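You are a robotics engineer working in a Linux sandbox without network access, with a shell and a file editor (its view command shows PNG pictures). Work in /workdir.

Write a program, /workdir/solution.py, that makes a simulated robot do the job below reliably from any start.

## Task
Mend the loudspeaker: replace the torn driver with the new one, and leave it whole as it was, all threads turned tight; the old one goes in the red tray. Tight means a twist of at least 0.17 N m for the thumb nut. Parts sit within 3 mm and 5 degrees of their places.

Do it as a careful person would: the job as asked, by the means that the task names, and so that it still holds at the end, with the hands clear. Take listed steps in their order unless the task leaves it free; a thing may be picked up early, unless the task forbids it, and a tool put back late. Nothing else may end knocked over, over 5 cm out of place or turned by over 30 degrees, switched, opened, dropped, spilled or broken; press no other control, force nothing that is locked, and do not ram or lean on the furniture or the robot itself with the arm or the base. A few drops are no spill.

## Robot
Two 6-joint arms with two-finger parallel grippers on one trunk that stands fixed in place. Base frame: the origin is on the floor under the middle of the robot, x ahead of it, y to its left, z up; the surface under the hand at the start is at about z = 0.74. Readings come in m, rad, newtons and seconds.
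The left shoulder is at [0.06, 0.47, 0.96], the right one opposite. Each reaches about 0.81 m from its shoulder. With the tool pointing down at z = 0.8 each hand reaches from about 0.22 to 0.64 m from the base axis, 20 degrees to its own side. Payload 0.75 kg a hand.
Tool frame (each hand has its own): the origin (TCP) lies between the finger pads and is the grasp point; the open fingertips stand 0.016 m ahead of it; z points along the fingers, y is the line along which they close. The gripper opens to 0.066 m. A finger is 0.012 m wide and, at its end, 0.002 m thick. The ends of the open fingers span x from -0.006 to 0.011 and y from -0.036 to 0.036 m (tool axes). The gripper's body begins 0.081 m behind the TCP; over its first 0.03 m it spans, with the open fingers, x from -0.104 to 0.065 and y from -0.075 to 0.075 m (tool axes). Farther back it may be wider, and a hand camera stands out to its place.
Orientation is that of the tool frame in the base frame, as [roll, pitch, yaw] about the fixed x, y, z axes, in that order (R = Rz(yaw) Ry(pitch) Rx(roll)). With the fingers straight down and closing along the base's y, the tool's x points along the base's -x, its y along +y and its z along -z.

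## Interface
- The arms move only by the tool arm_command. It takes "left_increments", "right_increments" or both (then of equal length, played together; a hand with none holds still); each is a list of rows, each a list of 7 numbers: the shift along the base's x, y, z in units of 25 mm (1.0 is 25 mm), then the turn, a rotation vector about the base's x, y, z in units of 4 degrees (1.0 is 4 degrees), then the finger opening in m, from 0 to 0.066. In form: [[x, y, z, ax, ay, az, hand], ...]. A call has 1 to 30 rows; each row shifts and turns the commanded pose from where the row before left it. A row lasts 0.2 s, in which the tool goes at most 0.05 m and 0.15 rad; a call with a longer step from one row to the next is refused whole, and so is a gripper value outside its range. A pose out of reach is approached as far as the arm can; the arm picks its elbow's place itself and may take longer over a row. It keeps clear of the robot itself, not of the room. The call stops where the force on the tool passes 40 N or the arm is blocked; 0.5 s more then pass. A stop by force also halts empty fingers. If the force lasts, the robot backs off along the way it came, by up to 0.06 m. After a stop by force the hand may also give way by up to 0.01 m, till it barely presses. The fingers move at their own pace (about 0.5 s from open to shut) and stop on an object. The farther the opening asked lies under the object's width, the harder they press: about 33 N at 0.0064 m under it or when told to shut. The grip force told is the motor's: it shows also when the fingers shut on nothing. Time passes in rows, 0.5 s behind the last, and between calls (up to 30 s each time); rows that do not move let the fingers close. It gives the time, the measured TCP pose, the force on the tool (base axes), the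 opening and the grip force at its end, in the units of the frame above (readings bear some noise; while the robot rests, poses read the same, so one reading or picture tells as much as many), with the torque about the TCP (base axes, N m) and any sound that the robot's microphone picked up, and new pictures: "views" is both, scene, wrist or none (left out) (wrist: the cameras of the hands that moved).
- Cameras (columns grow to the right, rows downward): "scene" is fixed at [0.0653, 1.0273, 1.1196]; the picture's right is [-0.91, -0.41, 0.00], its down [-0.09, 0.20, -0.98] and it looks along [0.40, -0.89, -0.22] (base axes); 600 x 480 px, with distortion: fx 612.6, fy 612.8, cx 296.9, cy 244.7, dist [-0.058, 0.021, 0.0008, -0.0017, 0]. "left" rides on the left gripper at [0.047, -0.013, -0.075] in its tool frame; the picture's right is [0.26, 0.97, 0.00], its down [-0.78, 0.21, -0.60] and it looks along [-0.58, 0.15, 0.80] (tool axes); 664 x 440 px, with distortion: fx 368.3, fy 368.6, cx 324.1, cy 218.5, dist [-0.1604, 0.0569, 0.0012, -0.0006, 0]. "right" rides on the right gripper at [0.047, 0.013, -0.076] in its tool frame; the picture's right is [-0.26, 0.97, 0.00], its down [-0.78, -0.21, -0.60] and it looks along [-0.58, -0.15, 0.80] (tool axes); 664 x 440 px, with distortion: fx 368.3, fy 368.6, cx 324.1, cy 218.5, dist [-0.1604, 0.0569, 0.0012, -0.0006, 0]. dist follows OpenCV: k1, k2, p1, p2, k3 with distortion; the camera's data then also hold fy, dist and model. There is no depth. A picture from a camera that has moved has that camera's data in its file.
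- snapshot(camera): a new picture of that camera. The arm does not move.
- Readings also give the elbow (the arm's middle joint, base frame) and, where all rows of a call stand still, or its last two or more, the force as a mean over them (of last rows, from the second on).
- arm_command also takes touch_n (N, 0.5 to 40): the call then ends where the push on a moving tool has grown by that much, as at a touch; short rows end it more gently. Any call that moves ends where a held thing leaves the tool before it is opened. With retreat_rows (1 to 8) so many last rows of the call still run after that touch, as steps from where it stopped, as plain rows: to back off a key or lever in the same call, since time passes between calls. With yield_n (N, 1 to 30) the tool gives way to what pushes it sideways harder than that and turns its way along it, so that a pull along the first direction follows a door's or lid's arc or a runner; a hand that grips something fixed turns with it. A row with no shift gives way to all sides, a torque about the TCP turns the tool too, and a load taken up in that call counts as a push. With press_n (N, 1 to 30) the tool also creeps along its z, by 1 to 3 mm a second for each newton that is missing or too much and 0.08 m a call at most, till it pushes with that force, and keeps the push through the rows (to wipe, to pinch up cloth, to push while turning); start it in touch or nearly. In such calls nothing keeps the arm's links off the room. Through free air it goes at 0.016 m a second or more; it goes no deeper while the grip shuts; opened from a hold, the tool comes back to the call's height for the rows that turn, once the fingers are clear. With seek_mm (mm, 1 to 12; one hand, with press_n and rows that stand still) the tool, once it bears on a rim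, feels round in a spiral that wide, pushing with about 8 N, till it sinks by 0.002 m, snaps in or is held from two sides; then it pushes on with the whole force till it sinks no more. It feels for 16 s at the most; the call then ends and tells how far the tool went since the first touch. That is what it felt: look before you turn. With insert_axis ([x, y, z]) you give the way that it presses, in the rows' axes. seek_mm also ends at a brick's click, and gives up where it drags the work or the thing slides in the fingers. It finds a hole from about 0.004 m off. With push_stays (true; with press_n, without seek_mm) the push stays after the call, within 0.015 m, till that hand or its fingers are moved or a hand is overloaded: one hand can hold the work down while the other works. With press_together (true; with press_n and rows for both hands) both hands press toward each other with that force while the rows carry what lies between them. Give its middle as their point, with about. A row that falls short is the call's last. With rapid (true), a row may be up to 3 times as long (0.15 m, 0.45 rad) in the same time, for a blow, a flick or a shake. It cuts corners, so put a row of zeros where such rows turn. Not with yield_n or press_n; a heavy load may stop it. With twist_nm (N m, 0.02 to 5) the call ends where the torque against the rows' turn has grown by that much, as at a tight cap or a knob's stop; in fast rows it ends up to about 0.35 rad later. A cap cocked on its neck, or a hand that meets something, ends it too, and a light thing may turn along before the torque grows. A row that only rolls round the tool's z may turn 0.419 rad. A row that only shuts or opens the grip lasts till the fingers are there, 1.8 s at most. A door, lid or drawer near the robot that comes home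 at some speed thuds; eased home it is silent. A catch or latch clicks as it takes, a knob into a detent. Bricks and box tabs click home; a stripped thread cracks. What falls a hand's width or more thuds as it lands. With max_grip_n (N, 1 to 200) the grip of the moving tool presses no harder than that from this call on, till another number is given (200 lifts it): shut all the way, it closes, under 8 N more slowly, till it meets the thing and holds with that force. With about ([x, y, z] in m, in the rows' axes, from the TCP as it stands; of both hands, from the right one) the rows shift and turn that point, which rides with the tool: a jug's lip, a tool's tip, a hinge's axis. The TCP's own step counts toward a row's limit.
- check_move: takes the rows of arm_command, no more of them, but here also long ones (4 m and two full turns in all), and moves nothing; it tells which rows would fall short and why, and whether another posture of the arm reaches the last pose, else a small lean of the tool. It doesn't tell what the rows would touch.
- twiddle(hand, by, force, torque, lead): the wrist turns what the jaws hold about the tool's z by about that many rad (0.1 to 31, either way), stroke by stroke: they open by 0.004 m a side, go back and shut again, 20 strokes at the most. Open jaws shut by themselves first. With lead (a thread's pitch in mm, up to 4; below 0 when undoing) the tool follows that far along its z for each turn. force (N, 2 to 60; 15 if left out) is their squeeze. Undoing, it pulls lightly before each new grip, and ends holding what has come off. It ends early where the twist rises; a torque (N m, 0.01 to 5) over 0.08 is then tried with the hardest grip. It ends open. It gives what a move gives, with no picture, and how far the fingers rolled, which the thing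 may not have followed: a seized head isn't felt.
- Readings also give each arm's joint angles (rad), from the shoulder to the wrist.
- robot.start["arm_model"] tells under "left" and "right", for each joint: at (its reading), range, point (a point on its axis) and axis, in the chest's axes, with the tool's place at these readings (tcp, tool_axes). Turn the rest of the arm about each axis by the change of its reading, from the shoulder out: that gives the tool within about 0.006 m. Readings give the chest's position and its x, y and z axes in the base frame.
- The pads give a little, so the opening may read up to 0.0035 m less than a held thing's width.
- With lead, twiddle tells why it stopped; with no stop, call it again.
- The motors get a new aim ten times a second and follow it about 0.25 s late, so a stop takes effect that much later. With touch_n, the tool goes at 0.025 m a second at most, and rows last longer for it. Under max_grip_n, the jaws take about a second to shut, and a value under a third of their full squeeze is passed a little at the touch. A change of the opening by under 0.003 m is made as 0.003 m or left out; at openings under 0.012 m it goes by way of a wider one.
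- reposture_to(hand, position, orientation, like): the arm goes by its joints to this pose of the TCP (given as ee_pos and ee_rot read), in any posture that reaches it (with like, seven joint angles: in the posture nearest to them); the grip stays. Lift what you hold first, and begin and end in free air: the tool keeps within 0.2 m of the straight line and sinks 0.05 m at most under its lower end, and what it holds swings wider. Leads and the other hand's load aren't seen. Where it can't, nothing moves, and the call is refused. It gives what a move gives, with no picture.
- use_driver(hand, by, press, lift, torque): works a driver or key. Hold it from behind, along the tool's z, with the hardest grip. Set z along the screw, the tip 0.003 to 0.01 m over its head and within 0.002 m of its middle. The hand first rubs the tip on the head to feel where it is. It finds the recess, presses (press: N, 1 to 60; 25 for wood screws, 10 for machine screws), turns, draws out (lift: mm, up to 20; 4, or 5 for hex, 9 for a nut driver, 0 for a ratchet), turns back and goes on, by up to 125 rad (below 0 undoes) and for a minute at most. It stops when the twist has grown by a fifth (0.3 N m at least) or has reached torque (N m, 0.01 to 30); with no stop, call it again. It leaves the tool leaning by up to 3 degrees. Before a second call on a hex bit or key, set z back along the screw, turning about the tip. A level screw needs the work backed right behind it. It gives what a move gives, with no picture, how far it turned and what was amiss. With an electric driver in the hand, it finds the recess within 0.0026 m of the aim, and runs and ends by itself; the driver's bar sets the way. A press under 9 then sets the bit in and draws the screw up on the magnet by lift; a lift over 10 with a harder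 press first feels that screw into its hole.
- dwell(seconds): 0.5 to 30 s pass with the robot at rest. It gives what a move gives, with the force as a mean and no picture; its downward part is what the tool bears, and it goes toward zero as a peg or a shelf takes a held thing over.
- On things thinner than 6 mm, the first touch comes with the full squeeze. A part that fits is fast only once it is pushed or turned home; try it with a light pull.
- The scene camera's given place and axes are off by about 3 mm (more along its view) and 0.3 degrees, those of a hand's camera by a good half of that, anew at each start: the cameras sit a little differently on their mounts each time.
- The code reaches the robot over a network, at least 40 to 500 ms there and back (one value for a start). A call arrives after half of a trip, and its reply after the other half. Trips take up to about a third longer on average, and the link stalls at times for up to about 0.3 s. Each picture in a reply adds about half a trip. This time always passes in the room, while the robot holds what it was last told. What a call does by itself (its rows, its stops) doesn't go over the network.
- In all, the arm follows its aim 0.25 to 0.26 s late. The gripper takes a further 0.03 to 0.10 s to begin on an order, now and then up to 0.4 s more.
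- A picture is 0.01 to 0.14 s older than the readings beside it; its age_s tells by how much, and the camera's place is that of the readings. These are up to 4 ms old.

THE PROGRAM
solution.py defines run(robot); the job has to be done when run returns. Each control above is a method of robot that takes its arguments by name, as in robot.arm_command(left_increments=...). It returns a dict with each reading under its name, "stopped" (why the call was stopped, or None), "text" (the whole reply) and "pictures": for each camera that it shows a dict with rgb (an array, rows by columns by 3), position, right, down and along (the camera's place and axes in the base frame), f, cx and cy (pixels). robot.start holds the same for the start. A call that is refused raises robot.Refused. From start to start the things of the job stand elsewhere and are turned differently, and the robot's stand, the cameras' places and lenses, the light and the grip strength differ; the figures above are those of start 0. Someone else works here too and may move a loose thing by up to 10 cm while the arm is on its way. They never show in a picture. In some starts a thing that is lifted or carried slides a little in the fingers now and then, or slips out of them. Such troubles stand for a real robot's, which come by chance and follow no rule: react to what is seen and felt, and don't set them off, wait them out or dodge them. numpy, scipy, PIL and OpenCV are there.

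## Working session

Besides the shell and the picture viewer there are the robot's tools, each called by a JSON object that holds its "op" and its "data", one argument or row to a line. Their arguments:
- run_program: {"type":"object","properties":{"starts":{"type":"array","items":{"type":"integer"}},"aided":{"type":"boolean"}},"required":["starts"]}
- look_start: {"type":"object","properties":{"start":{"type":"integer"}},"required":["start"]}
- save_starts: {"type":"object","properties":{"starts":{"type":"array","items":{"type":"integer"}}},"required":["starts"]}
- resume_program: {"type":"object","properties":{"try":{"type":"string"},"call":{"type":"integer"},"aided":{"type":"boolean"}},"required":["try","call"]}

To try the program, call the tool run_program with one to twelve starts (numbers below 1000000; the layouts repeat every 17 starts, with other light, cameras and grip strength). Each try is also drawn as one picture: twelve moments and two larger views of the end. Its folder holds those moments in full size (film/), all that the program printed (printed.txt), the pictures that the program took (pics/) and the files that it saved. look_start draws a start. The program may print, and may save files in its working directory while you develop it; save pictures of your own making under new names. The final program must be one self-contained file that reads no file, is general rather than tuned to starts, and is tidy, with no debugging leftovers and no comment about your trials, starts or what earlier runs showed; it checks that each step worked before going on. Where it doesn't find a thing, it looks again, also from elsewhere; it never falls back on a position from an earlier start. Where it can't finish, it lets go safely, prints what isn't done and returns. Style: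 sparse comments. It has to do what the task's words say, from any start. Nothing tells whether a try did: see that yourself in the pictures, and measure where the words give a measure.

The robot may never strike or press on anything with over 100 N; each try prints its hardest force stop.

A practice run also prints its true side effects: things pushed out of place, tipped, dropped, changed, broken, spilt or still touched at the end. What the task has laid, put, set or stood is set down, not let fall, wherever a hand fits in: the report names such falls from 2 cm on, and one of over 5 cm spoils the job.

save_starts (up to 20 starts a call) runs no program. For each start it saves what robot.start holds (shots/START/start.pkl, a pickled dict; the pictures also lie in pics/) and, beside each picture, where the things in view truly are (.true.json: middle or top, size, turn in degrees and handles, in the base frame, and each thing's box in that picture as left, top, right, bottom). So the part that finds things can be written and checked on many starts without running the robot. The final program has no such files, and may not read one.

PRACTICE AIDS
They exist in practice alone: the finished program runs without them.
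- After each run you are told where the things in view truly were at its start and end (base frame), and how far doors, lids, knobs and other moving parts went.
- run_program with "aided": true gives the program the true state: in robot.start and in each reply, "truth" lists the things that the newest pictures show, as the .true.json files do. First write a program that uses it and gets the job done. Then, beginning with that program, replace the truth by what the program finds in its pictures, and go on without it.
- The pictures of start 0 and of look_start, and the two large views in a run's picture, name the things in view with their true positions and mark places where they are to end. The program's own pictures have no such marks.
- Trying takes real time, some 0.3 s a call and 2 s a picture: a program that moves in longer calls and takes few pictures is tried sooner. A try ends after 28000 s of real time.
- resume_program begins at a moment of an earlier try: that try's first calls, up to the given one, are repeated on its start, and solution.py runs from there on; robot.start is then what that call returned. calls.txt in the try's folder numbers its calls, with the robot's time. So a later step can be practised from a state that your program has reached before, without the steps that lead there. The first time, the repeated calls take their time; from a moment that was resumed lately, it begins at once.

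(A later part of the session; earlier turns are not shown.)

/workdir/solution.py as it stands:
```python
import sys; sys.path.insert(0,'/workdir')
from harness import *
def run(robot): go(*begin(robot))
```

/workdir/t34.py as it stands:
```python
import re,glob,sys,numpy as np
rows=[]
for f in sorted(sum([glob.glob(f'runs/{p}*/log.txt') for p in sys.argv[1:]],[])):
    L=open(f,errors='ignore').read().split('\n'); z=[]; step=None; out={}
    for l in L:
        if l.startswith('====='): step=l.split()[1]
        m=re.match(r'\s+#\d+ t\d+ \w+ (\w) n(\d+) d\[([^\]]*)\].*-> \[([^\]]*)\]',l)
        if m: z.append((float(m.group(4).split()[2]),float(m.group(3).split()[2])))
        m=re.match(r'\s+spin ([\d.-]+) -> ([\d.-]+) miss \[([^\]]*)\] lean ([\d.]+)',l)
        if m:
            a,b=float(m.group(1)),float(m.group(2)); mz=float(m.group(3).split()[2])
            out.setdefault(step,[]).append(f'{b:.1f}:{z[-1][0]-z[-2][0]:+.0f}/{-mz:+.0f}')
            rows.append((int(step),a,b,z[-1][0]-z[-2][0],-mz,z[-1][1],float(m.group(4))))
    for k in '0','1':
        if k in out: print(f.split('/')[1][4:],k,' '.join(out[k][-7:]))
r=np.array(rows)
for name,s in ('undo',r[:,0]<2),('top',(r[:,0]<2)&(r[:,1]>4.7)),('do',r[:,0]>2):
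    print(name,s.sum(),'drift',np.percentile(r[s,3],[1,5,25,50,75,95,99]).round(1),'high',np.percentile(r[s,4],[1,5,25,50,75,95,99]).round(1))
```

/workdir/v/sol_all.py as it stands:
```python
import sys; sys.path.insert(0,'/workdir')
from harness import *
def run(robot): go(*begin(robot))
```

```bash
cd /workdir && cp v/sol_all.py solution.py
```

```text
(no output)
```

{"op": "run_program", "data": {
  "starts": [27,30,26,24,33,34,35,36,37,38,39,40],
  "aided": true
}}

```text
start 27: the program ran to its end; ended at 982 s after 553 calls; force stops 0; side effects: none; picture: runs/041_start27/film.png
truly, at the start (base frame, m): new driver middle [0.357, -0.221, 0.774], turned 81.0 degrees; spacer sleeve middle [0.41, 0.117, 0.865], turned -90.0 degrees; spacer sleeve middle [0.41, -0.017, 0.865], turned -90.0 degrees; speaker guard middle [0.41, 0.05, 0.885], turned -90.0 degrees; thumb nut middle [0.41, 0.117, 0.888], turned -90.0 degrees; thumb nut middle [0.41, -0.017, 0.888], turned -90.0 degrees; torn driver middle [0.41, 0.05, 0.836], turned -90.0 degrees; red tray top [0.389, 0.35, 0.745], turned -70.0 degrees; loudspeaker cabinet middle [0.41, 0.05, 0.816], turned -90.0 degrees; red tray middle [0.389, 0.35, 0.754], turned -70.0 degrees
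truly, at the end (base frame, m): new driver middle [0.417, 0.049, 0.836], turned 91.0 degrees; spacer sleeve middle [0.416, 0.118, 0.865], turned -108.0 degrees; spacer sleeve middle [0.417, -0.017, 0.865], turned -77.0 degrees; speaker guard middle [0.417, 0.051, 0.885], turned -90.0 degrees; thumb nut middle [0.416, 0.117, 0.888], turned 88.0 degrees; thumb nut middle [0.417, -0.017, 0.888], turned 62.0 degrees; torn driver middle [0.382, 0.349, 0.779], turned -61.0 degrees; red tray middle [0.389, 0.35, 0.754], turned -70.0 degrees; loudspeaker leaflet middle [0.641, 0.491, 0.873], turned -88.0 degrees; loudspeaker cabinet middle [0.417, 0.05, 0.816], turned -90.0 degrees
Trying again, as the new driver is not where it should be
DONE

start 30: the program ran to its end; ended at 1025 s after 501 calls; force stops 0; side effects: mo cabinet was pushed out of place; picture: runs/041_start30/film.png
truly, at the start (base frame, m): new driver middle [0.392, -0.276, 0.774], turned 51.0 degrees; spacer sleeve middle [0.41, 0.067, 0.865], turned -90.0 degrees; spacer sleeve middle [0.41, -0.067, 0.865], turned -90.0 degrees; speaker guard middle [0.41, 0.0, 0.885], turned -90.0 degrees; thumb nut middle [0.41, 0.067, 0.888], turned -90.0 degrees; thumb nut middle [0.41, -0.067, 0.888], turned -90.0 degrees; torn driver middle [0.41, 0.0, 0.836], turned -90.0 degrees; red tray top [0.38, 0.281, 0.745], turned -100.0 degrees; loudspeaker cabinet middle [0.41, 0.0, 0.816], turned -90.0 degrees; red tray middle [0.38, 0.281, 0.754], turned -100.0 degrees
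truly, at the end (base frame, m): new driver middle [0.392, -0.276, 0.774], turned 51.0 degrees; spacer sleeve middle [0.469, 0.021, 0.865], turned -54.0 degrees; speaker guard middle [0.479, -0.045, 0.876], turned -63.0 degrees; thumb nut middle [0.427, -0.021, 0.857], turned -143.0 degrees; torn driver middle [0.49, -0.042, 0.836], turned -72.0 degrees; red tray top [0.38, 0.281, 0.745], turned -100.0 degrees; red tray middle [0.38, 0.281, 0.754], turned -100.0 degrees; loudspeaker leaflet middle [0.637, 0.411, 0.873], turned -93.0 degrees
truly, parts that move: beech bench leaf turns from 0 (shut) to 90 (open) degrees: -0 at the start, -0 to -0 on the way, -0 at the end
Trying again, as the right nut is not where it should be
Trying again, as the right nut is not where it should be
Trying again, as the right nut is not where it should be
Trying again, as the right nut is not where it should be
Trying again, as the right arm fell short: stopped in row 5 (right hand): the held thing left the tool; the commanded pose is now the measured one
Trying again, as the guard is not to be found
Trying again, as the guard is not to be found
Trying again, as the guard is not to be found
Trying again, as the guard is not to be found
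Trying again, as the guard is not to be found
Trying again, as the guard is not to be found
TROUBLE in 2 take_off_guard guard the guard is not to be found

start 26: the program ran to its end; ended at 636 s after 339 calls; force stops 0; side effects: none; picture: runs/041_start26/film.png
truly, at the start (base frame, m): new driver middle [0.421, -0.3, 0.774], turned -26.0 degrees; spacer sleeve middle [0.46, 0.067, 0.865], turned -90.0 degrees; spacer sleeve middle [0.46, -0.067, 0.865], turned -90.0 degrees; speaker guard middle [0.46, 0.0, 0.885], turned -90.0 degrees; thumb nut middle [0.46, 0.067, 0.888], turned -90.0 degrees; thumb nut middle [0.46, -0.067, 0.888], turned -90.0 degrees; torn driver middle [0.46, 0.0, 0.836], turned -90.0 degrees; red tray top [0.448, 0.309, 0.745], turned -100.0 degrees; loudspeaker cabinet middle [0.46, 0.0, 0.816], turned -90.0 degrees; red tray middle [0.448, 0.309, 0.754], turned -100.0 degrees
truly, at the end (base frame, m): new driver middle [0.421, -0.3, 0.774], turned -26.0 degrees; spacer sleeve middle [0.479, 0.063, 0.865], turned -68.0 degrees; spacer sleeve middle [0.53, -0.059, 0.865], turned -65.0 degrees; speaker guard middle [0.504, 0.002, 0.885], turned -67.0 degrees; thumb nut middle [0.432, 0.039, 0.857], turned -142.0 degrees; thumb nut middle [0.482, -0.079, 0.857], turned -104.0 degrees; torn driver middle [0.503, 0.002, 0.836], turned -67.0 degrees; red tray top [0.448, 0.309, 0.745], turned -100.0 degrees; red tray middle [0.448, 0.309, 0.754], turned -100.0 degrees
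Trying again, as the fingers are off the left nut
Trying again, as the right arm fell short: stopped in row 6 (right hand): the held thing left the tool; the commanded pose is now the measured one
Trying again, as the right arm fell short: stopped in row 18 (right hand): the held thing left the tool; the commanded pose is now the measured one
Trying again, as the right arm fell short: stopped in row 17 (right hand): the held thing left the tool; the commanded pose is now the measured one
Trying again, as the fingers are off the right nut
Trying again, as the right arm fell short: stopped in row 14 (right hand): the held thing left the tool; the commanded pose is now the measured one
Trying again, as the right arm fell short: stopped in row 18 (right hand): the held thing left the tool; the commanded pose is now the measured one
Trying again, as the guard is out of reach
Trying again, as the guard is out of reach
Trying again, as the guard is out of reach
Trying again, as the guard is out of reach
Trying again, as the guard is out of reach
Trying again, as the guard is out of reach
Trying again, as the guard is out of reach
TROUBLE in 2 take_off_guard guard the guard is out of reach

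start 24: the program ran to its end; ended at 977 s after 555 calls; force stops 0; side effects: none; picture: runs/041_start24/film.png
truly, at the start (base frame, m): new driver middle [0.403, -0.27, 0.774], turned 21.0 degrees; spacer sleeve middle [0.41, 0.067, 0.865], turned -90.0 degrees; spacer sleeve middle [0.41, -0.067, 0.865], turned -90.0 degrees; speaker guard middle [0.41, 0.0, 0.885], turned -90.0 degrees; thumb nut middle [0.41, 0.067, 0.888], turned -90.0 degrees; thumb nut middle [0.41, -0.067, 0.888], turned -90.0 degrees; torn driver middle [0.41, 0.0, 0.836], turned -90.0 degrees; red tray top [0.366, 0.314, 0.745], turned -104.0 degrees; loudspeaker cabinet middle [0.41, 0.0, 0.816], turned -90.0 degrees; red tray middle [0.366, 0.314, 0.754], turned -104.0 degrees
truly, at the end (base frame, m): new driver middle [0.414, -0.003, 0.836], turned 92.0 degrees; spacer sleeve middle [0.413, 0.066, 0.865], turned -89.0 degrees; speaker guard middle [0.414, -0.002, 0.885], turned -89.0 degrees; thumb nut middle [0.413, 0.065, 0.888], turned 78.0 degrees; torn driver middle [0.358, 0.312, 0.779], turned -46.0 degrees; red tray middle [0.367, 0.314, 0.754], turned -104.0 degrees; loudspeaker leaflet middle [0.658, 0.432, 0.873], turned -96.0 degrees
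DONE

start 33: the program ran to its end; ended at 1100 s after 613 calls; force stops 0; side effects: none; picture: runs/041_start33/film.png
truly, at the start (base frame, m): new driver middle [0.436, -0.113, 0.774], turned -38.0 degrees; spacer sleeve middle [0.46, 0.167, 0.865], turned -90.0 degrees; spacer sleeve middle [0.46, 0.033, 0.865], turned -90.0 degrees; speaker guard middle [0.46, 0.1, 0.885], turned -90.0 degrees; thumb nut middle [0.46, 0.167, 0.888], turned -90.0 degrees; thumb nut middle [0.46, 0.033, 0.888], turned -90.0 degrees; torn driver middle [0.46, 0.1, 0.836], turned -90.0 degrees; red tray top [0.422, 0.39, 0.745], turned -72.0 degrees; loudspeaker cabinet middle [0.46, 0.1, 0.816], turned -90.0 degrees; red tray middle [0.422, 0.39, 0.754], turned -72.0 degrees
truly, at the end (base frame, m): new driver middle [0.472, 0.097, 0.836], turned -103.0 degrees; spacer sleeve middle [0.488, 0.162, 0.865], turned -125.0 degrees; speaker guard middle [0.472, 0.097, 0.885], turned -104.0 degrees; thumb nut middle [0.488, 0.163, 0.888], turned 87.0 degrees; torn driver middle [0.425, 0.391, 0.779], turned -74.0 degrees; red tray middle [0.423, 0.389, 0.754], turned -72.0 degrees; loudspeaker cabinet middle [0.472, 0.098, 0.816], turned -104.0 degrees
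truly, parts that move: beech bench leaf turns from 0 (shut) to 90 (open) degrees: -0 at the start, -0 to -0 on the way, -0 at the end
Trying again, as the fingers are off the left nut
Trying again, as the left nut is not where it should be
DONE

start 34: the program ran to its end; ended at 1010 s after 538 calls; force stops 0; side effects: none; picture: runs/041_start34/film.png
truly, at the start (base frame, m): new driver middle [0.364, -0.266, 0.774], turned -99.0 degrees; spacer sleeve middle [0.41, 0.067, 0.865], turned -90.0 degrees; spacer sleeve middle [0.41, -0.067, 0.865], turned -90.0 degrees; speaker guard middle [0.41, 0.0, 0.885], turned -90.0 degrees; thumb nut middle [0.41, 0.067, 0.888], turned -90.0 degrees; thumb nut middle [0.41, -0.067, 0.888], turned -90.0 degrees; torn driver middle [0.41, 0.0, 0.836], turned -90.0 degrees; red tray top [0.393, 0.32, 0.745], turned -109.0 degrees; loudspeaker cabinet middle [0.41, 0.0, 0.816], turned -90.0 degrees; red tray middle [0.393, 0.32, 0.754], turned -109.0 degrees
truly, at the end (base frame, m): new driver middle [0.411, 0.0, 0.836], turned -88.0 degrees; spacer sleeve middle [0.409, 0.068, 0.865], turned -88.0 degrees; speaker guard middle [0.411, 0.0, 0.885], turned -88.0 degrees; thumb nut middle [0.41, 0.068, 0.888], turned 61.0 degrees; thumb nut middle [0.414, -0.066, 0.888], turned -27.0 degrees; torn driver middle [0.398, 0.322, 0.779], turned -45.0 degrees; red tray top [0.394, 0.32, 0.745], turned -109.0 degrees; red tray middle [0.394, 0.32, 0.754], turned -109.0 degrees; loudspeaker leaflet middle [0.637, 0.403, 0.873], turned -90.0 degrees; amplifier chassis middle [0.37, 0.505, 0.624], turned -90.0 degrees
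DONE

start 35: the program ran to its end; ended at 1351 s after 778 calls; force stops 0; side effects: none; picture: runs/041_start35/film.png
truly, at the start (base frame, m): new driver middle [0.433, -0.28, 0.774], turned -102.0 degrees; spacer sleeve middle [0.46, 0.017, 0.865], turned -90.0 degrees; spacer sleeve middle [0.46, -0.117, 0.865], turned -90.0 degrees; speaker guard middle [0.46, -0.05, 0.885], turned -90.0 degrees; thumb nut middle [0.46, 0.017, 0.888], turned -90.0 degrees; thumb nut middle [0.46, -0.117, 0.888], turned -90.0 degrees; torn driver middle [0.46, -0.05, 0.836], turned -90.0 degrees; red tray top [0.409, 0.248, 0.745], turned -99.0 degrees; red tray middle [0.409, 0.248, 0.754], turned -99.0 degrees; loudspeaker cabinet middle [0.46, -0.05, 0.816], turned -90.0 degrees
truly, at the end (base frame, m): new driver middle [0.496, -0.044, 0.836], turned -109.0 degrees; spacer sleeve middle [0.518, 0.019, 0.865], turned -130.0 degrees; spacer sleeve middle [0.474, -0.108, 0.865], turned -103.0 degrees; speaker guard middle [0.496, -0.044, 0.885], turned -110.0 degrees; thumb nut middle [0.518, 0.02, 0.888], turned 10.0 degrees; torn driver middle [0.413, 0.256, 0.779], turned -60.0 degrees; red tray middle [0.409, 0.248, 0.754], turned -99.0 degrees
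Trying again, as the left arm fell short: stopped in row 14 (left hand): the held thing left the tool; the commanded pose is now the measured one
Trying again, as the left nut is not where it should be
Trying again, as the left nut is not where it should be
Trying again, as the right arm fell short: stopped in row 16 (right hand): the held thing left the tool; the commanded pose is now the measured one
Trying again, as the right arm fell short: stopped in row 7 (right hand): the held thing left the tool; the commanded pose is now the measured one
Trying again, as the fingers are off the left nut
Trying again, as the fingers are off the left nut
Trying again, as the fingers are off the left nut
Trying again, as the fingers are off the left nut
Trying again, as the fingers are off the left nut
DONE

start 36: the program ran to its end; ended at 952 s after 523 calls; force stops 0; side effects: none; picture: runs/041_start36/film.png
truly, at the start (base frame, m): new driver middle [0.422, -0.264, 0.774], turned 80.0 degrees; spacer sleeve middle [0.41, 0.067, 0.865], turned -90.0 degrees; spacer sleeve middle [0.41, -0.067, 0.865], turned -90.0 degrees; speaker guard middle [0.41, 0.0, 0.885], turned -90.0 degrees; thumb nut middle [0.41, 0.067, 0.888], turned -90.0 degrees; thumb nut middle [0.41, -0.067, 0.888], turned -90.0 degrees; torn driver middle [0.41, 0.0, 0.836], turned -90.0 degrees; red tray top [0.361, 0.297, 0.745], turned -100.0 degrees; loudspeaker cabinet middle [0.41, 0.0, 0.816], turned -90.0 degrees; red tray middle [0.361, 0.297, 0.754], turned -100.0 degrees
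truly, at the end (base frame, m): new driver middle [0.413, -0.001, 0.836], turned 91.0 degrees; spacer sleeve middle [0.411, 0.067, 0.865], turned -88.0 degrees; spacer sleeve middle [0.414, -0.068, 0.865], turned -88.0 degrees; speaker guard middle [0.413, -0.001, 0.885], turned -89.0 degrees; thumb nut middle [0.411, 0.067, 0.888], turned 47.0 degrees; thumb nut middle [0.414, -0.067, 0.888], turned -136.0 degrees; torn driver middle [0.361, 0.3, 0.779], turned -45.0 degrees; red tray middle [0.361, 0.296, 0.754], turned -100.0 degrees; loudspeaker leaflet middle [0.646, 0.396, 0.873], turned -89.0 degrees
DONE

start 37: the program ran to its end; ended at 1153 s after 611 calls; force stops 0; side effects: none; picture: runs/041_start37/film.png
truly, at the start (base frame, m): new driver middle [0.486, -0.301, 0.774], turned 96.0 degrees; spacer sleeve middle [0.46, 0.017, 0.865], turned -90.0 degrees; spacer sleeve middle [0.46, -0.117, 0.865], turned -90.0 degrees; speaker guard middle [0.46, -0.05, 0.885], turned -90.0 degrees; thumb nut middle [0.46, 0.017, 0.888], turned -90.0 degrees; thumb nut middle [0.46, -0.117, 0.888], turned -90.0 degrees; torn driver middle [0.46, -0.05, 0.836], turned -90.0 degrees; red tray top [0.399, 0.231, 0.745], turned -94.0 degrees; red tray middle [0.399, 0.231, 0.754], turned -94.0 degrees; loudspeaker cabinet middle [0.46, -0.05, 0.816], turned -90.0 degrees; preamp valve middle [0.348, 0.145, 0.608], turned -102.0 degrees; preamp valve middle [0.348, 0.065, 0.608], turned -82.0 degrees; preamp valve middle [0.348, 0.225, 0.608], turned -81.0 degrees
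truly, at the end (base frame, m): new driver middle [0.467, -0.046, 0.836], turned 86.0 degrees; spacer sleeve middle [0.471, 0.022, 0.865], turned -47.0 degrees; spacer sleeve middle [0.464, -0.112, 0.865], turned -93.0 degrees; speaker guard middle [0.468, -0.045, 0.885], turned -93.0 degrees; thumb nut middle [0.471, 0.021, 0.888], turned -171.0 degrees; thumb nut middle [0.463, -0.113, 0.888], turned 45.0 degrees; torn driver middle [0.394, 0.23, 0.779], turned -59.0 degrees; red tray middle [0.399, 0.231, 0.754], turned -94.0 degrees; amplifier chassis middle [0.42, 0.455, 0.624], turned -90.0 degrees
DONE

start 38: the program ran to its end; ended at 1000 s after 562 calls; force stops 0; side effects: none; picture: runs/041_start38/film.png
truly, at the start (base frame, m): new driver middle [0.392, -0.318, 0.774], turned 91.0 degrees; spacer sleeve middle [0.41, 0.017, 0.865], turned -90.0 degrees; spacer sleeve middle [0.41, -0.117, 0.865], turned -90.0 degrees; speaker guard middle [0.41, -0.05, 0.885], turned -90.0 degrees; thumb nut middle [0.41, 0.017, 0.888], turned -90.0 degrees; thumb nut middle [0.41, -0.117, 0.888], turned -90.0 degrees; torn driver middle [0.41, -0.05, 0.836], turned -90.0 degrees; red tray top [0.357, 0.248, 0.745], turned -91.0 degrees; loudspeaker cabinet middle [0.41, -0.05, 0.816], turned -90.0 degrees; red tray middle [0.357, 0.248, 0.754], turned -91.0 degrees
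truly, at the end (base frame, m): new driver middle [0.426, -0.051, 0.836], turned 85.0 degrees; spacer sleeve middle [0.432, 0.016, 0.865], turned -103.0 degrees; spacer sleeve middle [0.419, -0.119, 0.865], turned -96.0 degrees; speaker guard middle [0.425, -0.052, 0.885], turned -96.0 degrees; thumb nut middle [0.432, 0.015, 0.888], turned 40.0 degrees; thumb nut middle [0.419, -0.118, 0.888], turned -67.0 degrees; torn driver middle [0.357, 0.252, 0.779], turned -60.0 degrees; red tray middle [0.358, 0.248, 0.754], turned -91.0 degrees; loudspeaker cabinet middle [0.426, -0.051, 0.816], turned -95.0 degrees; loudspeaker leaflet middle [0.671, 0.359, 0.873], turned -88.0 degrees
Trying again, as the fingers are off the left nut
DONE

start 39: the program ran to its end; ended at 214 s after 132 calls; force stops 2, the hardest at 42 N; side effects: none; picture: runs/041_start39/film.png
truly, at the start (base frame, m): new driver middle [0.397, -0.36, 0.774], turned -41.0 degrees; spacer sleeve middle [0.41, 0.017, 0.865], turned -90.0 degrees; spacer sleeve middle [0.41, -0.117, 0.865], turned -90.0 degrees; speaker guard middle [0.41, -0.05, 0.885], turned -90.0 degrees; thumb nut middle [0.41, 0.017, 0.888], turned -90.0 degrees; thumb nut middle [0.41, -0.117, 0.888], turned -90.0 degrees; torn driver middle [0.41, -0.05, 0.836], turned -90.0 degrees; red tray top [0.376, 0.216, 0.745], turned -79.0 degrees; loudspeaker cabinet middle [0.41, -0.05, 0.816], turned -90.0 degrees; red tray middle [0.376, 0.216, 0.754], turned -79.0 degrees; loudspeaker leaflet middle [0.636, 0.334, 0.873], turned -83.0 degrees
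truly, at the end (base frame, m): new driver middle [0.373, -0.349, 0.774], turned -63.0 degrees; spacer sleeve middle [0.41, 0.017, 0.865], turned -90.0 degrees; spacer sleeve middle [0.41, -0.117, 0.865], turned -90.0 degrees; speaker guard middle [0.41, -0.05, 0.885], turned -90.0 degrees; thumb nut middle [0.41, 0.017, 0.888], turned -90.0 degrees; thumb nut middle [0.41, -0.117, 0.888], turned -90.0 degrees; torn driver middle [0.41, -0.05, 0.836], turned -90.0 degrees; red tray top [0.376, 0.216, 0.745], turned -79.0 degrees; red tray middle [0.376, 0.216, 0.754], turned -79.0 degrees; loudspeaker leaflet middle [0.636, 0.334, 0.873], turned -83.0 degrees; loudspeaker cabinet middle [0.41, -0.05, 0.816], turned -90.0 degrees
Trying again, as the left nut is not where it should be
Trying again, as the right arm fell short: stopped in row 5 (right hand): the force on the tool passed its limit at 42 N (the readings are from after the stop); the commanded pose is now the measured one
Trying again, as the right arm fell short: stopped in row 6 (right hand): the force on the tool passed its limit at 42 N (the readings are from after the stop); the commanded pose is now the measured one
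Trying again, as the left nut is not to be found
Trying again, as the left nut is not to be found
Trying again, as the left nut is not to be found
Trying again, as the left nut is not to be found
TROUBLE in 0 take_off_nut left nut the left nut is not to be found

start 40: the program ran to its end; ended at 1443 s after 713 calls; force stops 0; side effects: none; picture: runs/041_start40/film.png
truly, at the start (base frame, m): new driver middle [0.438, -0.335, 0.774], turned 97.0 degrees; spacer sleeve middle [0.46, -0.117, 0.865], turned -90.0 degrees; speaker guard middle [0.46, -0.05, 0.885], turned -90.0 degrees; thumb nut middle [0.46, 0.017, 0.888], turned -90.0 degrees; thumb nut middle [0.46, -0.117, 0.888], turned -90.0 degrees; torn driver middle [0.46, -0.05, 0.836], turned -90.0 degrees; red tray top [0.444, 0.258, 0.745], turned -105.0 degrees; loudspeaker cabinet middle [0.46, -0.05, 0.816], turned -90.0 degrees; red tray middle [0.444, 0.258, 0.754], turned -105.0 degrees
truly, at the end (base frame, m): new driver middle [0.49, -0.045, 0.836], turned 68.0 degrees; spacer sleeve middle [0.515, 0.017, 0.865], turned -133.0 degrees; spacer sleeve middle [0.464, -0.107, 0.865], turned -111.0 degrees; speaker guard middle [0.489, -0.046, 0.885], turned -112.0 degrees; thumb nut middle [0.514, 0.018, 0.888], turned -155.0 degrees; thumb nut middle [0.465, -0.107, 0.888], turned 96.0 degrees; torn driver middle [0.438, 0.257, 0.779], turned -121.0 degrees; red tray top [0.444, 0.258, 0.745], turned -105.0 degrees; red tray middle [0.444, 0.258, 0.754], turned -105.0 degrees
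Trying again, as the fingers are off the left nut
Trying again, as the fingers are off the left nut
Trying again, as the fingers are off the left nut
DONE
```

```bash
cd /workdir && python3 t34.py 041 | tail -3; python3 t36.py 041; grep -a "spin\|PRINT\|=====" runs/041_start26/log.txt | cut -c1-120 | head -60
```

```text
undo 346 drift [-4.9 -3.6 -1.6 -0.5  0.2  1.4  3.1] high [-5.8 -3.9 -2.6 -1.5 -0.5  1.3  2. ]
top 107 drift [-5.  -3.7 -2.  -0.6  0.1  0.9  1.4] high [-6.3 -4.6 -2.9 -1.8 -0.8  0.8  1.6]
do 209 drift [-6.6 -4.4 -2.4 -1.3 -0.5  0.8  1.7] high [-7.6 -5.2 -2.8 -1.6 -0.4  1.4  2. ]
start24 | 0: [-2.  2.] | 1: [-1. -1.] | 11: [ 2. -4.] | 12: [-0.  0.]
start26 | 0: [ 6. 12.] | 1: [ 25. -21.]
start27 | 0: [0. 3.] | 1: [-0. -2.] | 11: [-0. -1.] | 12: [-1.  1.]
start30 | 0: [1. 8.] | 1: [-5. -6.]
start33 | 0: [3. 8.] | 1: [12. -3.] | 11: [ -8. -20.] | 12: [-3.  5.]
start34 | 0: [-1. -0.] | 1: [ 2. -2.] | 11: [-1.  0.] | 12: [0. 1.]
start35 | 0: [-1.  6.] | 1: [-3. -3.] | 11: [ 1. -4.] | 12: [29. 31.]
start36 | 0: [-2.  1.] | 1: [-1. -2.] | 11: [-2.  0.] | 12: [0. 1.]
start37 | 0: [-1.  6.] | 1: [-1. -2.] | 11: [ 1. -2.] | 12: [-0.  4.]
start38 | 0: [1. 4.] | 1: [ 3. -3.] | 11: [-1. -1.] | 12: [2. 2.]
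start39
start40 | 0: [ 0. 11.] | 1: [-4. -2.] | 11: [ 1. -1.] | 12: [11. 14.]
0 169 mean d [0.03 0.37] sd [0.65 0.65] miss [0.33 0.05] [0.67 0.52] hand [-0.8   0.01]
   out [-0.39 -0.13  0.02 -0.07 -0.15  0.25] side [-0.33 -0.24 -0.08 -0.07 -0.11  0.42] res [0.59 0.59]
1 177 mean d [ 0.15 -0.26] sd [0.97 0.82] miss [ 0.16 -0.2 ] [0.7  0.53] hand [-1.25  0.3 ]
   out [-0.25  0.17 -0.16  0.04 -0.32  0.15] side [ 0.05 -0.23  0.06 -0.09  0.19 -0.27] res [0.94 0.8 ]
11 85 mean d [-0.08 -0.37] sd [0.53 0.83] miss [0.31 0.18] [0.61 0.44] hand [-0.64 -0.12]
   out [-0.4   0.13  0.01  0.04 -0.9   0.26] side [ 0.14  0.13 -0.04  0.12 -1.45 -0.06] res [0.42 0.69]
12 108 mean d [0.35 0.54] sd [1.33 1.31] miss [0.19 0.06] [0.64 0.53] hand [-1.66 -0.01]
   out [ 0.22  0.36  0.07 -0.04  0.71 -0.2 ] side [ 0.27  0.27  0.04 -0.08  0.57  0.03] res [1.24 1.24]
===== 0 take_off_nut left nut
    spin 0.09 -> 0.28 miss [3.1 1.2 1.7] lean 1.0 slack 23 swing 1.04 cab [ 0.4 -1.  -0.4]
    spin 0.28 -> 0.90 miss [1.4 1.2 0.3] lean 2.0 slack 23 swing 1.04 cab [ 1.5  0.9 -1. ]
    spin 0.90 -> 1.43 miss [0.7 1.9 0.6] lean 2.2 slack 23 swing 1.04 cab [ 0.4  0.7 -0.5]
    spin 1.43 -> 1.99 miss [1.6 0.5 1.9] lean 2.3 slack 24 swing 1.04 cab [ 0.6  0.1 -0.6]
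    spin 1.99 -> 2.68 miss [1.6 0.5 3.5] lean 2.4 slack 24 swing 1.04 cab [ 0.6  0.7 -0. ]
    spin 2.68 -> 3.18 miss [2.8 0.  2.4] lean 2.5 slack 25 swing 1.04 cab [ 0.2  0.3 -0.2]
    spin 3.18 -> 3.76 miss [1.1 1.5 0.1] lean 3.5 slack 26 swing 1.04 cab [ 0.8  0.7 -0.8]
    spin 3.76 -> 4.32 miss [2.6 0.7 2.1] lean 3.5 slack 28 swing 1.04 cab [ 0.7  0.6 -0.2]
    spin 4.32 -> 4.97 miss [2.1 1.1 2.8] lean 4.4 slack 30 swing 1.04 cab [ 1.   0.2 -0.7]
    spin 4.97 -> 5.60 miss [7.6 2.  2.7] lean 5.1 slack 32 swing 1.04 cab [ 4.2 -1.5 -1. ]
PRINT Trying again, as the fingers are off the left nut
    spin 5.47 -> 5.81 miss [3.2 1.9 3.9] lean 4.7 slack 27 swing 1.04 cab [-0.4 -0.2  0.2]
    spin 5.81 -> 5.94 miss [1.2 0.4 4.2] lean 5.1 slack 30 swing 1.04 cab [-1.1  1.1  1.2]
    spin 5.94 -> 6.17 miss [2.7 1.9 3.5] lean 5.2 slack 32 swing 1.04 cab [-0.2  0.7  0.6]
    spin 6.17 -> 5.81 miss [2.5 0.7 2.9] lean 2.6 slack 23 swing 1.04 cab [-0.1  0.8 -0.3]
===== 1 take_off_nut right nut
PRINT Trying again, as the right arm fell short: stopped in row 6 (right hand): the held thing left the tool; the comman
    spin -0.04 -> 0.42 miss [ 6.5 -1.7  2.9] lean 3.7 slack 22 swing 1.04 cab [2.2 2.  0.2]
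    spin 0.42 -> 0.80 miss [ 5.7 -2.1  4.1] lean 4.8 slack 24 swing 1.04 cab [ 0.9 -0.1  0.9]
    spin 0.80 -> 1.09 miss [ 5.5 -2.6  3.6] lean 6.2 slack 27 swing 0.99 cab [ 1.4 -0.3  1. ]
    spin 1.09 -> 1.55 miss [ 3.5 -1.7  3. ] lean 5.6 slack 22 swing 0.99 cab [0.4 0.2 0.1]
    spin 1.55 -> 2.02 miss [ 4.7 -1.9  5.8] lean 6.2 slack 25 swing 0.99 cab [ 0.7 -0.   0.3]
    spin 2.02 -> 2.40 miss [ 5.3 -1.4  4.9] lean 6.9 slack 28 swing 0.99 cab [-0.2 -0.   0.6]
PRINT Trying again, as the right arm fell short: stopped in row 18 (right hand): the held thing left the tool; the comma
PRINT Trying again, as the right arm fell short: stopped in row 17 (right hand): the held thing left the tool; the comma
    spin 3.00 -> 3.31 miss [ 6.4 -2.   0.8] lean 6.2 slack 20 swing 0.68 cab [2.3 1.4 0.8]
    spin 3.31 -> 3.55 miss [ 3.3 -1.8  3.5] lean 7.2 slack 22 swing 0.68 cab [ 0.3 -0.5  0.4]
    spin 3.55 -> 3.81 miss [ 4.3 -0.8  4.2] lean 7.8 slack 24 swing 0.68 cab [0.4 0.1 0.3]
    spin 3.81 -> 4.05 miss [ 3.2 -1.3  1.2] lean 9.0 slack 27 swing 0.68 cab [ 0.1 -0.2 -0.1]
    spin 4.05 -> 4.33 miss [ 5.4 -0.8  7.3] lean 8.8 slack 30 swing 0.68 cab [ 0.1 -0.3  0.2]
    spin 4.33 -> 4.65 miss [ 3.2 -1.4  4.5] lean 9.6 slack 29 swing 0.68 cab [ 0.3 -0.1  0.2]
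    spin 4.65 -> 4.99 miss [ 4.3 -1.7  3.3] lean 7.6 slack 23 swing 0.68 cab [ 0.3 -0.2  0.3]
    spin 4.99 -> 5.14 miss [ 3.9 -0.8  0.2] lean 8.4 slack 24 swing 0.68 cab [0.3 0.5 0.2]
    spin 5.14 -> 5.41 miss [ 4.3 -2.2  3.6] lean 8.9 slack 27 swing 0.68 cab [ 0.  -0.7  0.5]
    spin 5.41 -> 5.69 miss [ 3.6 -2.4  4.7] lean 9.8 slack 29 swing 0.68 cab [ 0.5 -0.1  0.1]
    spin 5.69 -> 6.11 miss [ 14.8 -11.1   3.2] lean 7.7 slack 21 swing 0.47 cab [ 7.1 -2.   6.1]
PRINT Trying again, as the fingers are off the right nut
PRINT Trying again, as the right arm fell short: stopped in row 14 (right hand): the held thing left the tool; the comma
PRINT Trying again, as the right arm fell short: stopped in row 18 (right hand): the held thing left the tool; the comma
    spin 5.63 -> 5.74 miss [ 3.2 -0.6  4.9] lean 13.5 slack 20 swing 0.37 cab [0.4 0.4 0.2]
    spin 5.74 -> 5.72 miss [ 4.1 -0.5  0.8] lean 14.2 slack 22 swing 0.34 cab [0.3 0.2 0.2]
    spin 5.72 -> 5.73 miss [ 3.2 -1.1  5. ] lean 14.9 slack 26 swing 0.37 cab [-0.8 -0.3  0.2]
    spin 5.73 -> 5.75 miss [ 3.9 -1.9  3.2] lean 15.5 slack 28 swing 0.34 cab [-0.   0.   0.2]
    spin 5.75 -> 5.80 miss [ 3.9 -1.7  2.6] lean 16.2 slack 30 swing 0.34 cab [-0.2 -0.3  0.2]
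    spin 5.80 -> 5.83 miss [ 3.  -0.9  6.4] lean 17.0 slack 33 swing 0.34 cab [-0.  -0.3  0.2]
===== 2 take_off_guard guard
PRINT Trying again, as the guard is out of reach
PRINT Trying again, as the guard is out of reach
PRINT Trying again, as the guard is out of reach
PRINT Trying again, as the guard is out of reach
PRINT Trying again, as the guard is out of reach
PRINT Trying again, as the guard is out of reach
PRINT Trying again, as the guard is out of reach
PRINT TROUBLE in 2 take_off_guard guard the guard is out of reach
```

```bash
cd /workdir && grep -a "spin\|PRINT\|=====\|RECOVER\|TRUTH [lt]" runs/041_start30/log.txt | cut -c1-120 | sed -n 14,62p
```

```text
    spin 6.18 -> 5.93 miss [0.2 1.3 0.1] lean 2.4 slack 57 swing 1.04 cab [ 0.6  0.3 -0.4]
    spin 5.93 -> 6.22 miss [0.2 2.4 0.1] lean 2.5 slack 58 swing 1.04 cab [0.  0.4 0.1]
     TRUTH thumb nut [0.365, 0.077, 0.857] -165.0 0
     TRUTH thumb nut [0.411, -0.061, 0.888] -93.0 0
     TRUTH loudspeaker cabinet [0.415, 0.006, 0.816] -93.0 0
===== 1 take_off_nut right nut
PRINT Trying again, as the right nut is not where it should be
RECOVER right nut studs [ 0.00 -0.06  7.31 | 448.03 -51.90 879.06]
     TRUTH thumb nut [0.371, 0.07, 0.857] -155.0 0
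     TRUTH thumb nut [0.441, -0.057, 0.888] -81.0 0
     TRUTH loudspeaker cabinet [0.432, 0.01, 0.816] -83.0 0
PRINT Trying again, as the right nut is not where it should be
RECOVER right nut studs [ 0.03  0.25 18.49 | 479.65 -50.09 878.81]
     TRUTH thumb nut [0.38, 0.054, 0.857] -144.0 0
     TRUTH thumb nut [0.472, -0.055, 0.888] -19.0 0
     TRUTH loudspeaker cabinet [0.451, 0.008, 0.816] -72.0 0
    spin -0.08 -> 0.28 miss [-0.3 -3.   0.7] lean 6.8 slack 22 swing 0.80 cab [-1.4 -1.5  0.1]
PRINT Trying again, as the right nut is not where it should be
RECOVER right nut studs [ 0.25  0.04 41.24 | 538.13 -41.33 879.94]
     TRUTH thumb nut [0.407, 0.015, 0.857] -119.0 0
     TRUTH thumb nut [0.531, -0.046, 0.888] -142.0 0
     TRUTH loudspeaker cabinet [0.487, 0.005, 0.816] -49.0 0
    spin 0.81 -> 1.13 miss [ 2.4 -2.9 -3.2] lean 20.1 slack 23 swing 0.25 cab [-0.  -0.4 -0.1]
    spin 1.13 -> 1.31 miss [ 2.4 -0.5 -0.3] lean 21.0 slack 27 swing 0.25 cab [-0.2 -0.3 -0.1]
    spin 1.31 -> 1.49 miss [ 4.6 -1.1 -1.8] lean 21.4 slack 30 swing 0.25 cab [ 0.3 -0.1 -0. ]
    spin 1.49 -> 1.72 miss [ 2.8 -1.4 -1.9] lean 22.7 slack 33 swing 0.25 cab [ 0.1 -0.2 -0. ]
    spin 1.72 -> 1.84 miss [ 3.5 -0.8  0.1] lean 19.7 slack 23 swing 0.25 cab [-0.2 -0.1  0. ]
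    spin 1.84 -> 2.07 miss [ 3.3 -1.2 -1.1] lean 20.8 slack 27 swing 0.25 cab [ 0.1 -0.1  0.1]
    spin 2.07 -> 2.24 miss [ 2.6 -0.4 -1.7] lean 22.0 slack 30 swing 0.25 cab [-0.2 -0.1 -0. ]
    spin 2.24 -> 2.39 miss [ 4.2 -2.4 -1.7] lean 22.4 slack 33 swing 0.25 cab [ 0.4 -0.2 -0.2]
    spin 2.39 -> 2.49 miss [ 3.7 -1.  -1. ] lean 19.9 slack 24 swing 0.25 cab [-0.1 -0.2 -0.4]
    spin 2.49 -> 2.72 miss [2.  0.5 1.2] lean 21.0 slack 27 swing 0.25 cab [-0.2 -0.2  0.1]
    spin 2.72 -> 2.93 miss [ 3.1 -1.  -1.3] lean 21.4 slack 29 swing 0.25 cab [ 0.3 -0.1 -0.2]
    spin 2.93 -> 3.00 miss [2.4 0.  0.9] lean 22.5 slack 33 swing 0.25 cab [ 0.3 -0.2 -0.2]
    spin 3.00 -> 3.20 miss [ 3.7 -3.  -1.5] lean 19.7 slack 24 swing 0.25 cab [-0.4 -0.1  0.1]
    spin 3.20 -> 3.42 miss [ 2.7 -2.2  0.1] lean 20.4 slack 27 swing 0.25 cab [-0.6 -0.9 -0.7]
    spin 3.42 -> 3.63 miss [ 3.4 -0.7  0.1] lean 20.9 slack 30 swing 0.25 cab [ 0.2 -0.   0. ]
    spin 3.63 -> 3.69 miss [ 3.1 -1.3  0.2] lean 22.0 slack 33 swing 0.25 cab [ 0.4 -0.  -0.1]
    spin 3.69 -> 3.97 miss [ 2.9 -0.4 -1.1] lean 23.0 slack 36 swing 0.25 cab [-0.3 -0.2  0. ]
    spin 3.97 -> 4.04 miss [ 4.7  0.4 -0. ] lean 19.6 slack 26 swing 0.25 cab [ 0.2  0.1 -0.2]
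    spin 4.04 -> 4.26 miss [ 3.3 -0.4  1.3] lean 20.9 slack 29 swing 0.25 cab [ 0.4 -0.2 -0. ]
    spin 4.26 -> 4.52 miss [ 3.1 -1.1 -1.2] lean 21.8 slack 32 swing 0.25 cab [-0.4 -0.4 -0. ]
    spin 4.52 -> 4.72 miss [ 2.5 -0.6 -1.6] lean 22.7 slack 35 swing 0.25 cab [ 0.2 -0.1 -0.2]
    spin 4.72 -> 4.85 miss [ 3.5 -1.2 -0.3] lean 19.7 slack 25 swing 0.25 cab [-0.  -0.1 -0.1]
    spin 4.85 -> 5.12 miss [ 2.5 -1.4 -1.2] lean 20.9 slack 28 swing 0.25 cab [-0.  -0.1  0.1]
    spin 5.12 -> 5.21 miss [ 3.9 -1.1 -0.7] lean 21.2 slack 31 swing 0.25 cab [ 0.2  0.1 -0.3]
    spin 5.21 -> 5.42 miss [ 4.6 -2.9  3.4] lean 19.4 slack 26 swing 0.27 cab [-0.2 -0.2 -0.1]
    spin 5.42 -> 5.59 miss [ 1.9 -2.  -0.9] lean 21.0 slack 28 swing 0.27 cab [ 0.3 -0.  -0.1]
    spin 5.59 -> 5.98 miss [ 1.5 -1.7 -0.7] lean 21.6 slack 31 swing 0.27 cab [-0.6 -0.5 -0.1]
```

```bash
cd /workdir && grep -av "seek" runs/041_start39/log.txt | sed "s/ dq \[.*lag/ lag/; s/arm_ //; s/  */ /g" | cut -c1-190 | head -60
```

```text
 look #0 l 0.5s cab 0.56/97 jump [-1.90 -0.74 -2.52 | -8.59 -16.38 -1.63] rn:0.13/32 rs:0.29/5 gg:0.41/330 td:0.62/235
 look #0 r 0.4s cab 0.64/72 jump [ 2.11 -1.04 3.05 | -3.04 0.56 -2.20] rn:0.05/25 rs:0.35/4 gg:0.45/439 td:0.63/234
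 TRUTH new driver [0.397, -0.36, 0.774] -41.0 0
 TRUTH loudspeaker cabinet [0.41, -0.05, 0.816] -90.0 0
 TRUTH red tray [0.376, 0.216, 0.754] -79.0 0
 found new driver table [ 0.12 -0.71 -132.23 | 394.19 -361.18 788.69]
 found red tray table [-0.05 -0.17 99.39 | 386.10 217.65 737.80]
===== 0 take_off_nut left nut
 #1 t8 repo l n1 d[0 0 0] r0 -> [ 264.9 396.4 1017.5] F[1.6 0.4 1.1] T[0.08, 0.07, -0.04] w66.0 g0
 #2 t9 repo r n1 d[0 0 0] r0 -> [ 337.1 -245.6 1068.6] F[ 0.6 0.2 -0.4] T[0.08, -0.06, 0.02] w66.0 g0
 #3 t12 r n10 d[ 133.6 183.5 -111.6] r49 -> [469.1 -64.1 950. ] F[-4.1 -4.2 -0.7] T[0.12, -0.04, -0.05] w40.0 g0
 miss [-0.9 0.5 0.4] [0.2 0.5 0.2] lag [ 2. -2. -26. 0. 12. -8.] slack 27 load 0.88
 look #4 r 3.3s cab 0.59/195 jump [ 0.39 -0.01 0.13 | -3.71 -3.44 1.45] ln:0.06/117 ls:0.09/9 gg:0.48/619 td:0.58/262 turns 0.00
PRINT Trying again, as the left nut is not where it should be
 #5 t13 r n3 d[-0.2 -1.8 2.1] r1 -> [468.5 -64.3 950.1] F[-2.5 -2.4 -1.1] T[0.06, -0.06, 0.01] w37.0 g0
 look #6 r 4.1s cab 0.56/213 jump [ 0.02 -0.00 0.01 | -0.04 -0.07 0.13] ls:0.03/10 gg:0.44/686 td:0.57/267
 #7 t15 r n3 d[-13.9 1.9 -9.6] r2 -> [454.4 -62.4 930.7] F[5.7 4.7 0.1] T[-0.05, 0.06, 0.02] w66.0 g0
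 miss [ 0.2 -1.2 -1.2] [ 0. -0.3 -0. ] lag [ 0. -41. 8. -3. -15. 1.] slack 43 load 0.86
 look #8 r 2.9s cab 0.64/246 jump [ 0.04 -0.01 0.05 | -0.16 -0.29 0.13] ls:0.36/4 gg:0.42/836 td:0.54/349
 #9 t17 r n4 d[-36.9 -19.7 8.8] r9 -> [420.2 -81.5 941.7] F[ 3.3 3.5 -0.7] T[0.04, -0.05, 0.03] w66.0 g0
 miss [ 0.8 0.1 -0.5] [ 0.2 0. -0.1] lag [ 1. -34. -2. 3. 5. 2.] slack 49 load 0.83
 look #10 r 2.3s cab 0.68/238 jump [ 0.15 -0.15 -0.03 | 0.30 0.25 -0.07] rn:0.03/37 ls:0.00/3 gg:0.41/1070 td:0.62/505
 #11 t20 r n5 d[-93.7 -6.4 -3.8] r8 -> [326.5 -89.6 942.2] F[2.2 2.6 0.3] T[-0.11, 0.04, -0.01] w66.0 g0
 miss [-0.1 0.5 -1. ] [-0.1 -0.2 -0.2] lag [ 5. -34. 4. -1. -10. 9.] slack 110 load 0.70
 look #12 r 4.7s cab 0.62/370 jump [ 0.18 -0.06 0.11 | 0.20 0.22 0.31] rn:0.18/104 rs:0.24/20 gg:0.47/844 td:0.61/413 turns 0.00
 #13 t22 r n7 d[ 92.2 -151. -2.3] r22 -> [ 416.2 -239.8 942.5] F[2.8 1.9 0.4] T[0.01, 0.04, -0.04] w66.0 g0
 miss [ 0.6 1.8 -1.1] [0.3 0.2 0.7] lag [ 1. -24. -5. 0. -1. -3.] slack 149 load 0.62
 look #14 r 2.5s cab 0.73/121 jump [ 0.09 0.21 -0.03 | -0.31 0.48 0.32] td:0.89/30 nd:0.80/287
 #15 t25 repo r n1 d[0 0 0] r0 -> [ 275.3 -401.2 1020.3] F[1.5 0.9 0.4] T[0.02, -0.09, 0.01] w66.0 g0
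 #16 t26 repo l n1 d[0 0 0] r0 -> [ 263.4 396.5 1016.4] F[ 1. -0.3 -0.2] T[0.03, 0.04, 0.03] w66.0 g0
 #17 t28 l n11 d[ 154.4 -254.7 -73.9] r24 -> [417.3 144.6 937.3] F[-3.2 3.1 -0.9] T[-0.06, -0.05, 0.0] w66.0 g0
 miss [-1.1 -0.7 1.6] [-0. 0.4 0.3] lag [ -3. -5. -20. -2. 9. 2.] slack 91 load 0.74
 look #18 l 2.6s cab 0.72/176 jump [ 0.24 -0.45 -0.03 | -0.16 -0.30 0.09] rt:0.55/225
 #19 t31 repo l n1 d[0 0 0] r0 -> [ 267.8 396.3 1017.5] F[ 1.4 -0.4 0.8] T[-0.01, -0.15, 0.0] w66.0 g0
 #20 t32 repo r n1 d[0 0 0] r0 -> [ 273.8 -402.6 1019.5] F[1.1 0.2 1. ] T[-0.02, -0.04, 0.01] w66.0 g0
 #21 t35 r n14 d[236.7 308.4 -83.9] r24 -> [508.1 -97.3 930.1] F[-4. -4. -1.] T[0.07, -0.1, -0.02] w66.0 g0
 miss [-0.3 0.4 0.2] [0.3 0.3 0.3] lag [ 0. -2. -24. 5. 8. -5.] slack 41 load 0.87
 look #22 r 3.6s cab 0.61/128 jump [-0.03 -0.09 -0.01 | 0.38 -0.17 -0.08] ls:0.04/24 gg:0.41/321 td:0.31/70
 #23 t39 r n11 d[ -94.4 -301.8 11.3] r30 -> [ 414. -396.4 941.5] F[ 3.5 -0.2 0.6] T[-0.03, 0.01, 0.02] w66.0 g0
 miss [ 0.5 -0.1 -0.3] [-0.2 0.4 0.7] lag [ -0. -19. -9. 1. 5. -5.] slack 206 load 0.49
 look #24 r 4.6s cab 0.75/6 jump [-0.00 0.00 -0.00 | -0.00 0.00 0.00] nd:0.80/460
RECOVER left nut table [-0.01 -0.00 -0.00 | 401.93 -353.60 739.31]
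 TRUTH thumb nut [0.41, 0.017, 0.888] -90.0 0
 TRUTH thumb nut [0.41, -0.117, 0.888] -90.0 0
 TRUTH loudspeaker cabinet [0.41, -0.05, 0.816] -90.0 0
--- grasp left nut right cost 88 lean 6 rel -0 heading 45 gap -0.1 slack 262 load 0.57 2.9s
 #25 t44 r n7 d[ -8.6 45.5 -14.2] r37 -> [ 405.4 -351.7 928. ] F[2.5 1.1 0.2] T[-0.07, 0.11, 0.03] w40.9 g0
 miss [ 0.2 -0.7 -0.9] [-0.1 0.3 0. ] lag [ 1. -19. -5. 2. 0. -4.] slack 226 load 0.47
 look #26 r 4.3s cab 0.86/17 jump [ 0.00 0.00 -0.00 | -0.00 0.00 0.00] ln:0.83/21 nd:0.82/465
 #27 t47 r n6 d[ 3. -1.2 -141.3] r1 -> [ 411.1 -352.8 800. ] F[-2.2 -1.1 12.2] T[-0.27, -0.04, -0.1] w40.9 g0
 miss [-2.4 1.8 -6.2] [0.1 0.7 0.5] lag [ 2. 14. -1. 6. -8. -11.] slack 258 load 0.55
 look #28 r 3.3s cab 0.00/0 jump [-0.00 -0.00 -0.00 | 0.00 0.00 0.00] ln:0.68/35 nd:0.60/1028
 sink from [ -0.4 1.1 -40.2]
 #29 t49 r n5 d[ 11. 5.3 -22.6] r1 -> [ 433.6 -342.4 801. ] F[1.8 0. 4.2] T[0.0, -0.1, -0.04] w36.1 g0 stops so far: 1, the hardest at 42 N stopped in row 5 (right hand): the force on the to
PRINT Trying again, as the right arm fell short: stopped in row 5 (right hand): the force on the tool passed its limit at 42 N (the readings are from after the stop); the commanded pose is n
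 #30 t50 r n3 d[ 3.5 -0. 4. ] r1 -> [ 432.5 -343.5 801. ] F[-0.5 -0.4 1.4] T[0.02, -0.06, -0.01] w36.7 g0 stops so far: 1, the hardest at 42 N
 #31 t53 r n11 d[ 0. -3.2 137.6] r1 -> [ 433.7 -346.1 933. ] F[ 0.9 0.8 -0.9] T[0.05, -0.08, -0.04] w37.0 g0 stops so far: 1, the hardest at 42 N
 miss [-0.6 0.5 -3.3] [ 0.4 0.4 -0.2] lag [ -1. -19. -12. 6. -0. 0.] slack 214 load 0.50
 look #32 r 3.0s cab 0.81/17 jump [-0.00 -0.00 0.00 | 0.00 -0.00 0.00] nd:0.77/273
 #33 t54 repo r n1 d[0 0 0] r0 -> [ 434.2 -345.8 933.5] F[ 2.5 0.3 -0.3] T[-0.03, 0.08, -0.02] w37.0 g0 stops so far: 1, the hardest at 42 N
```

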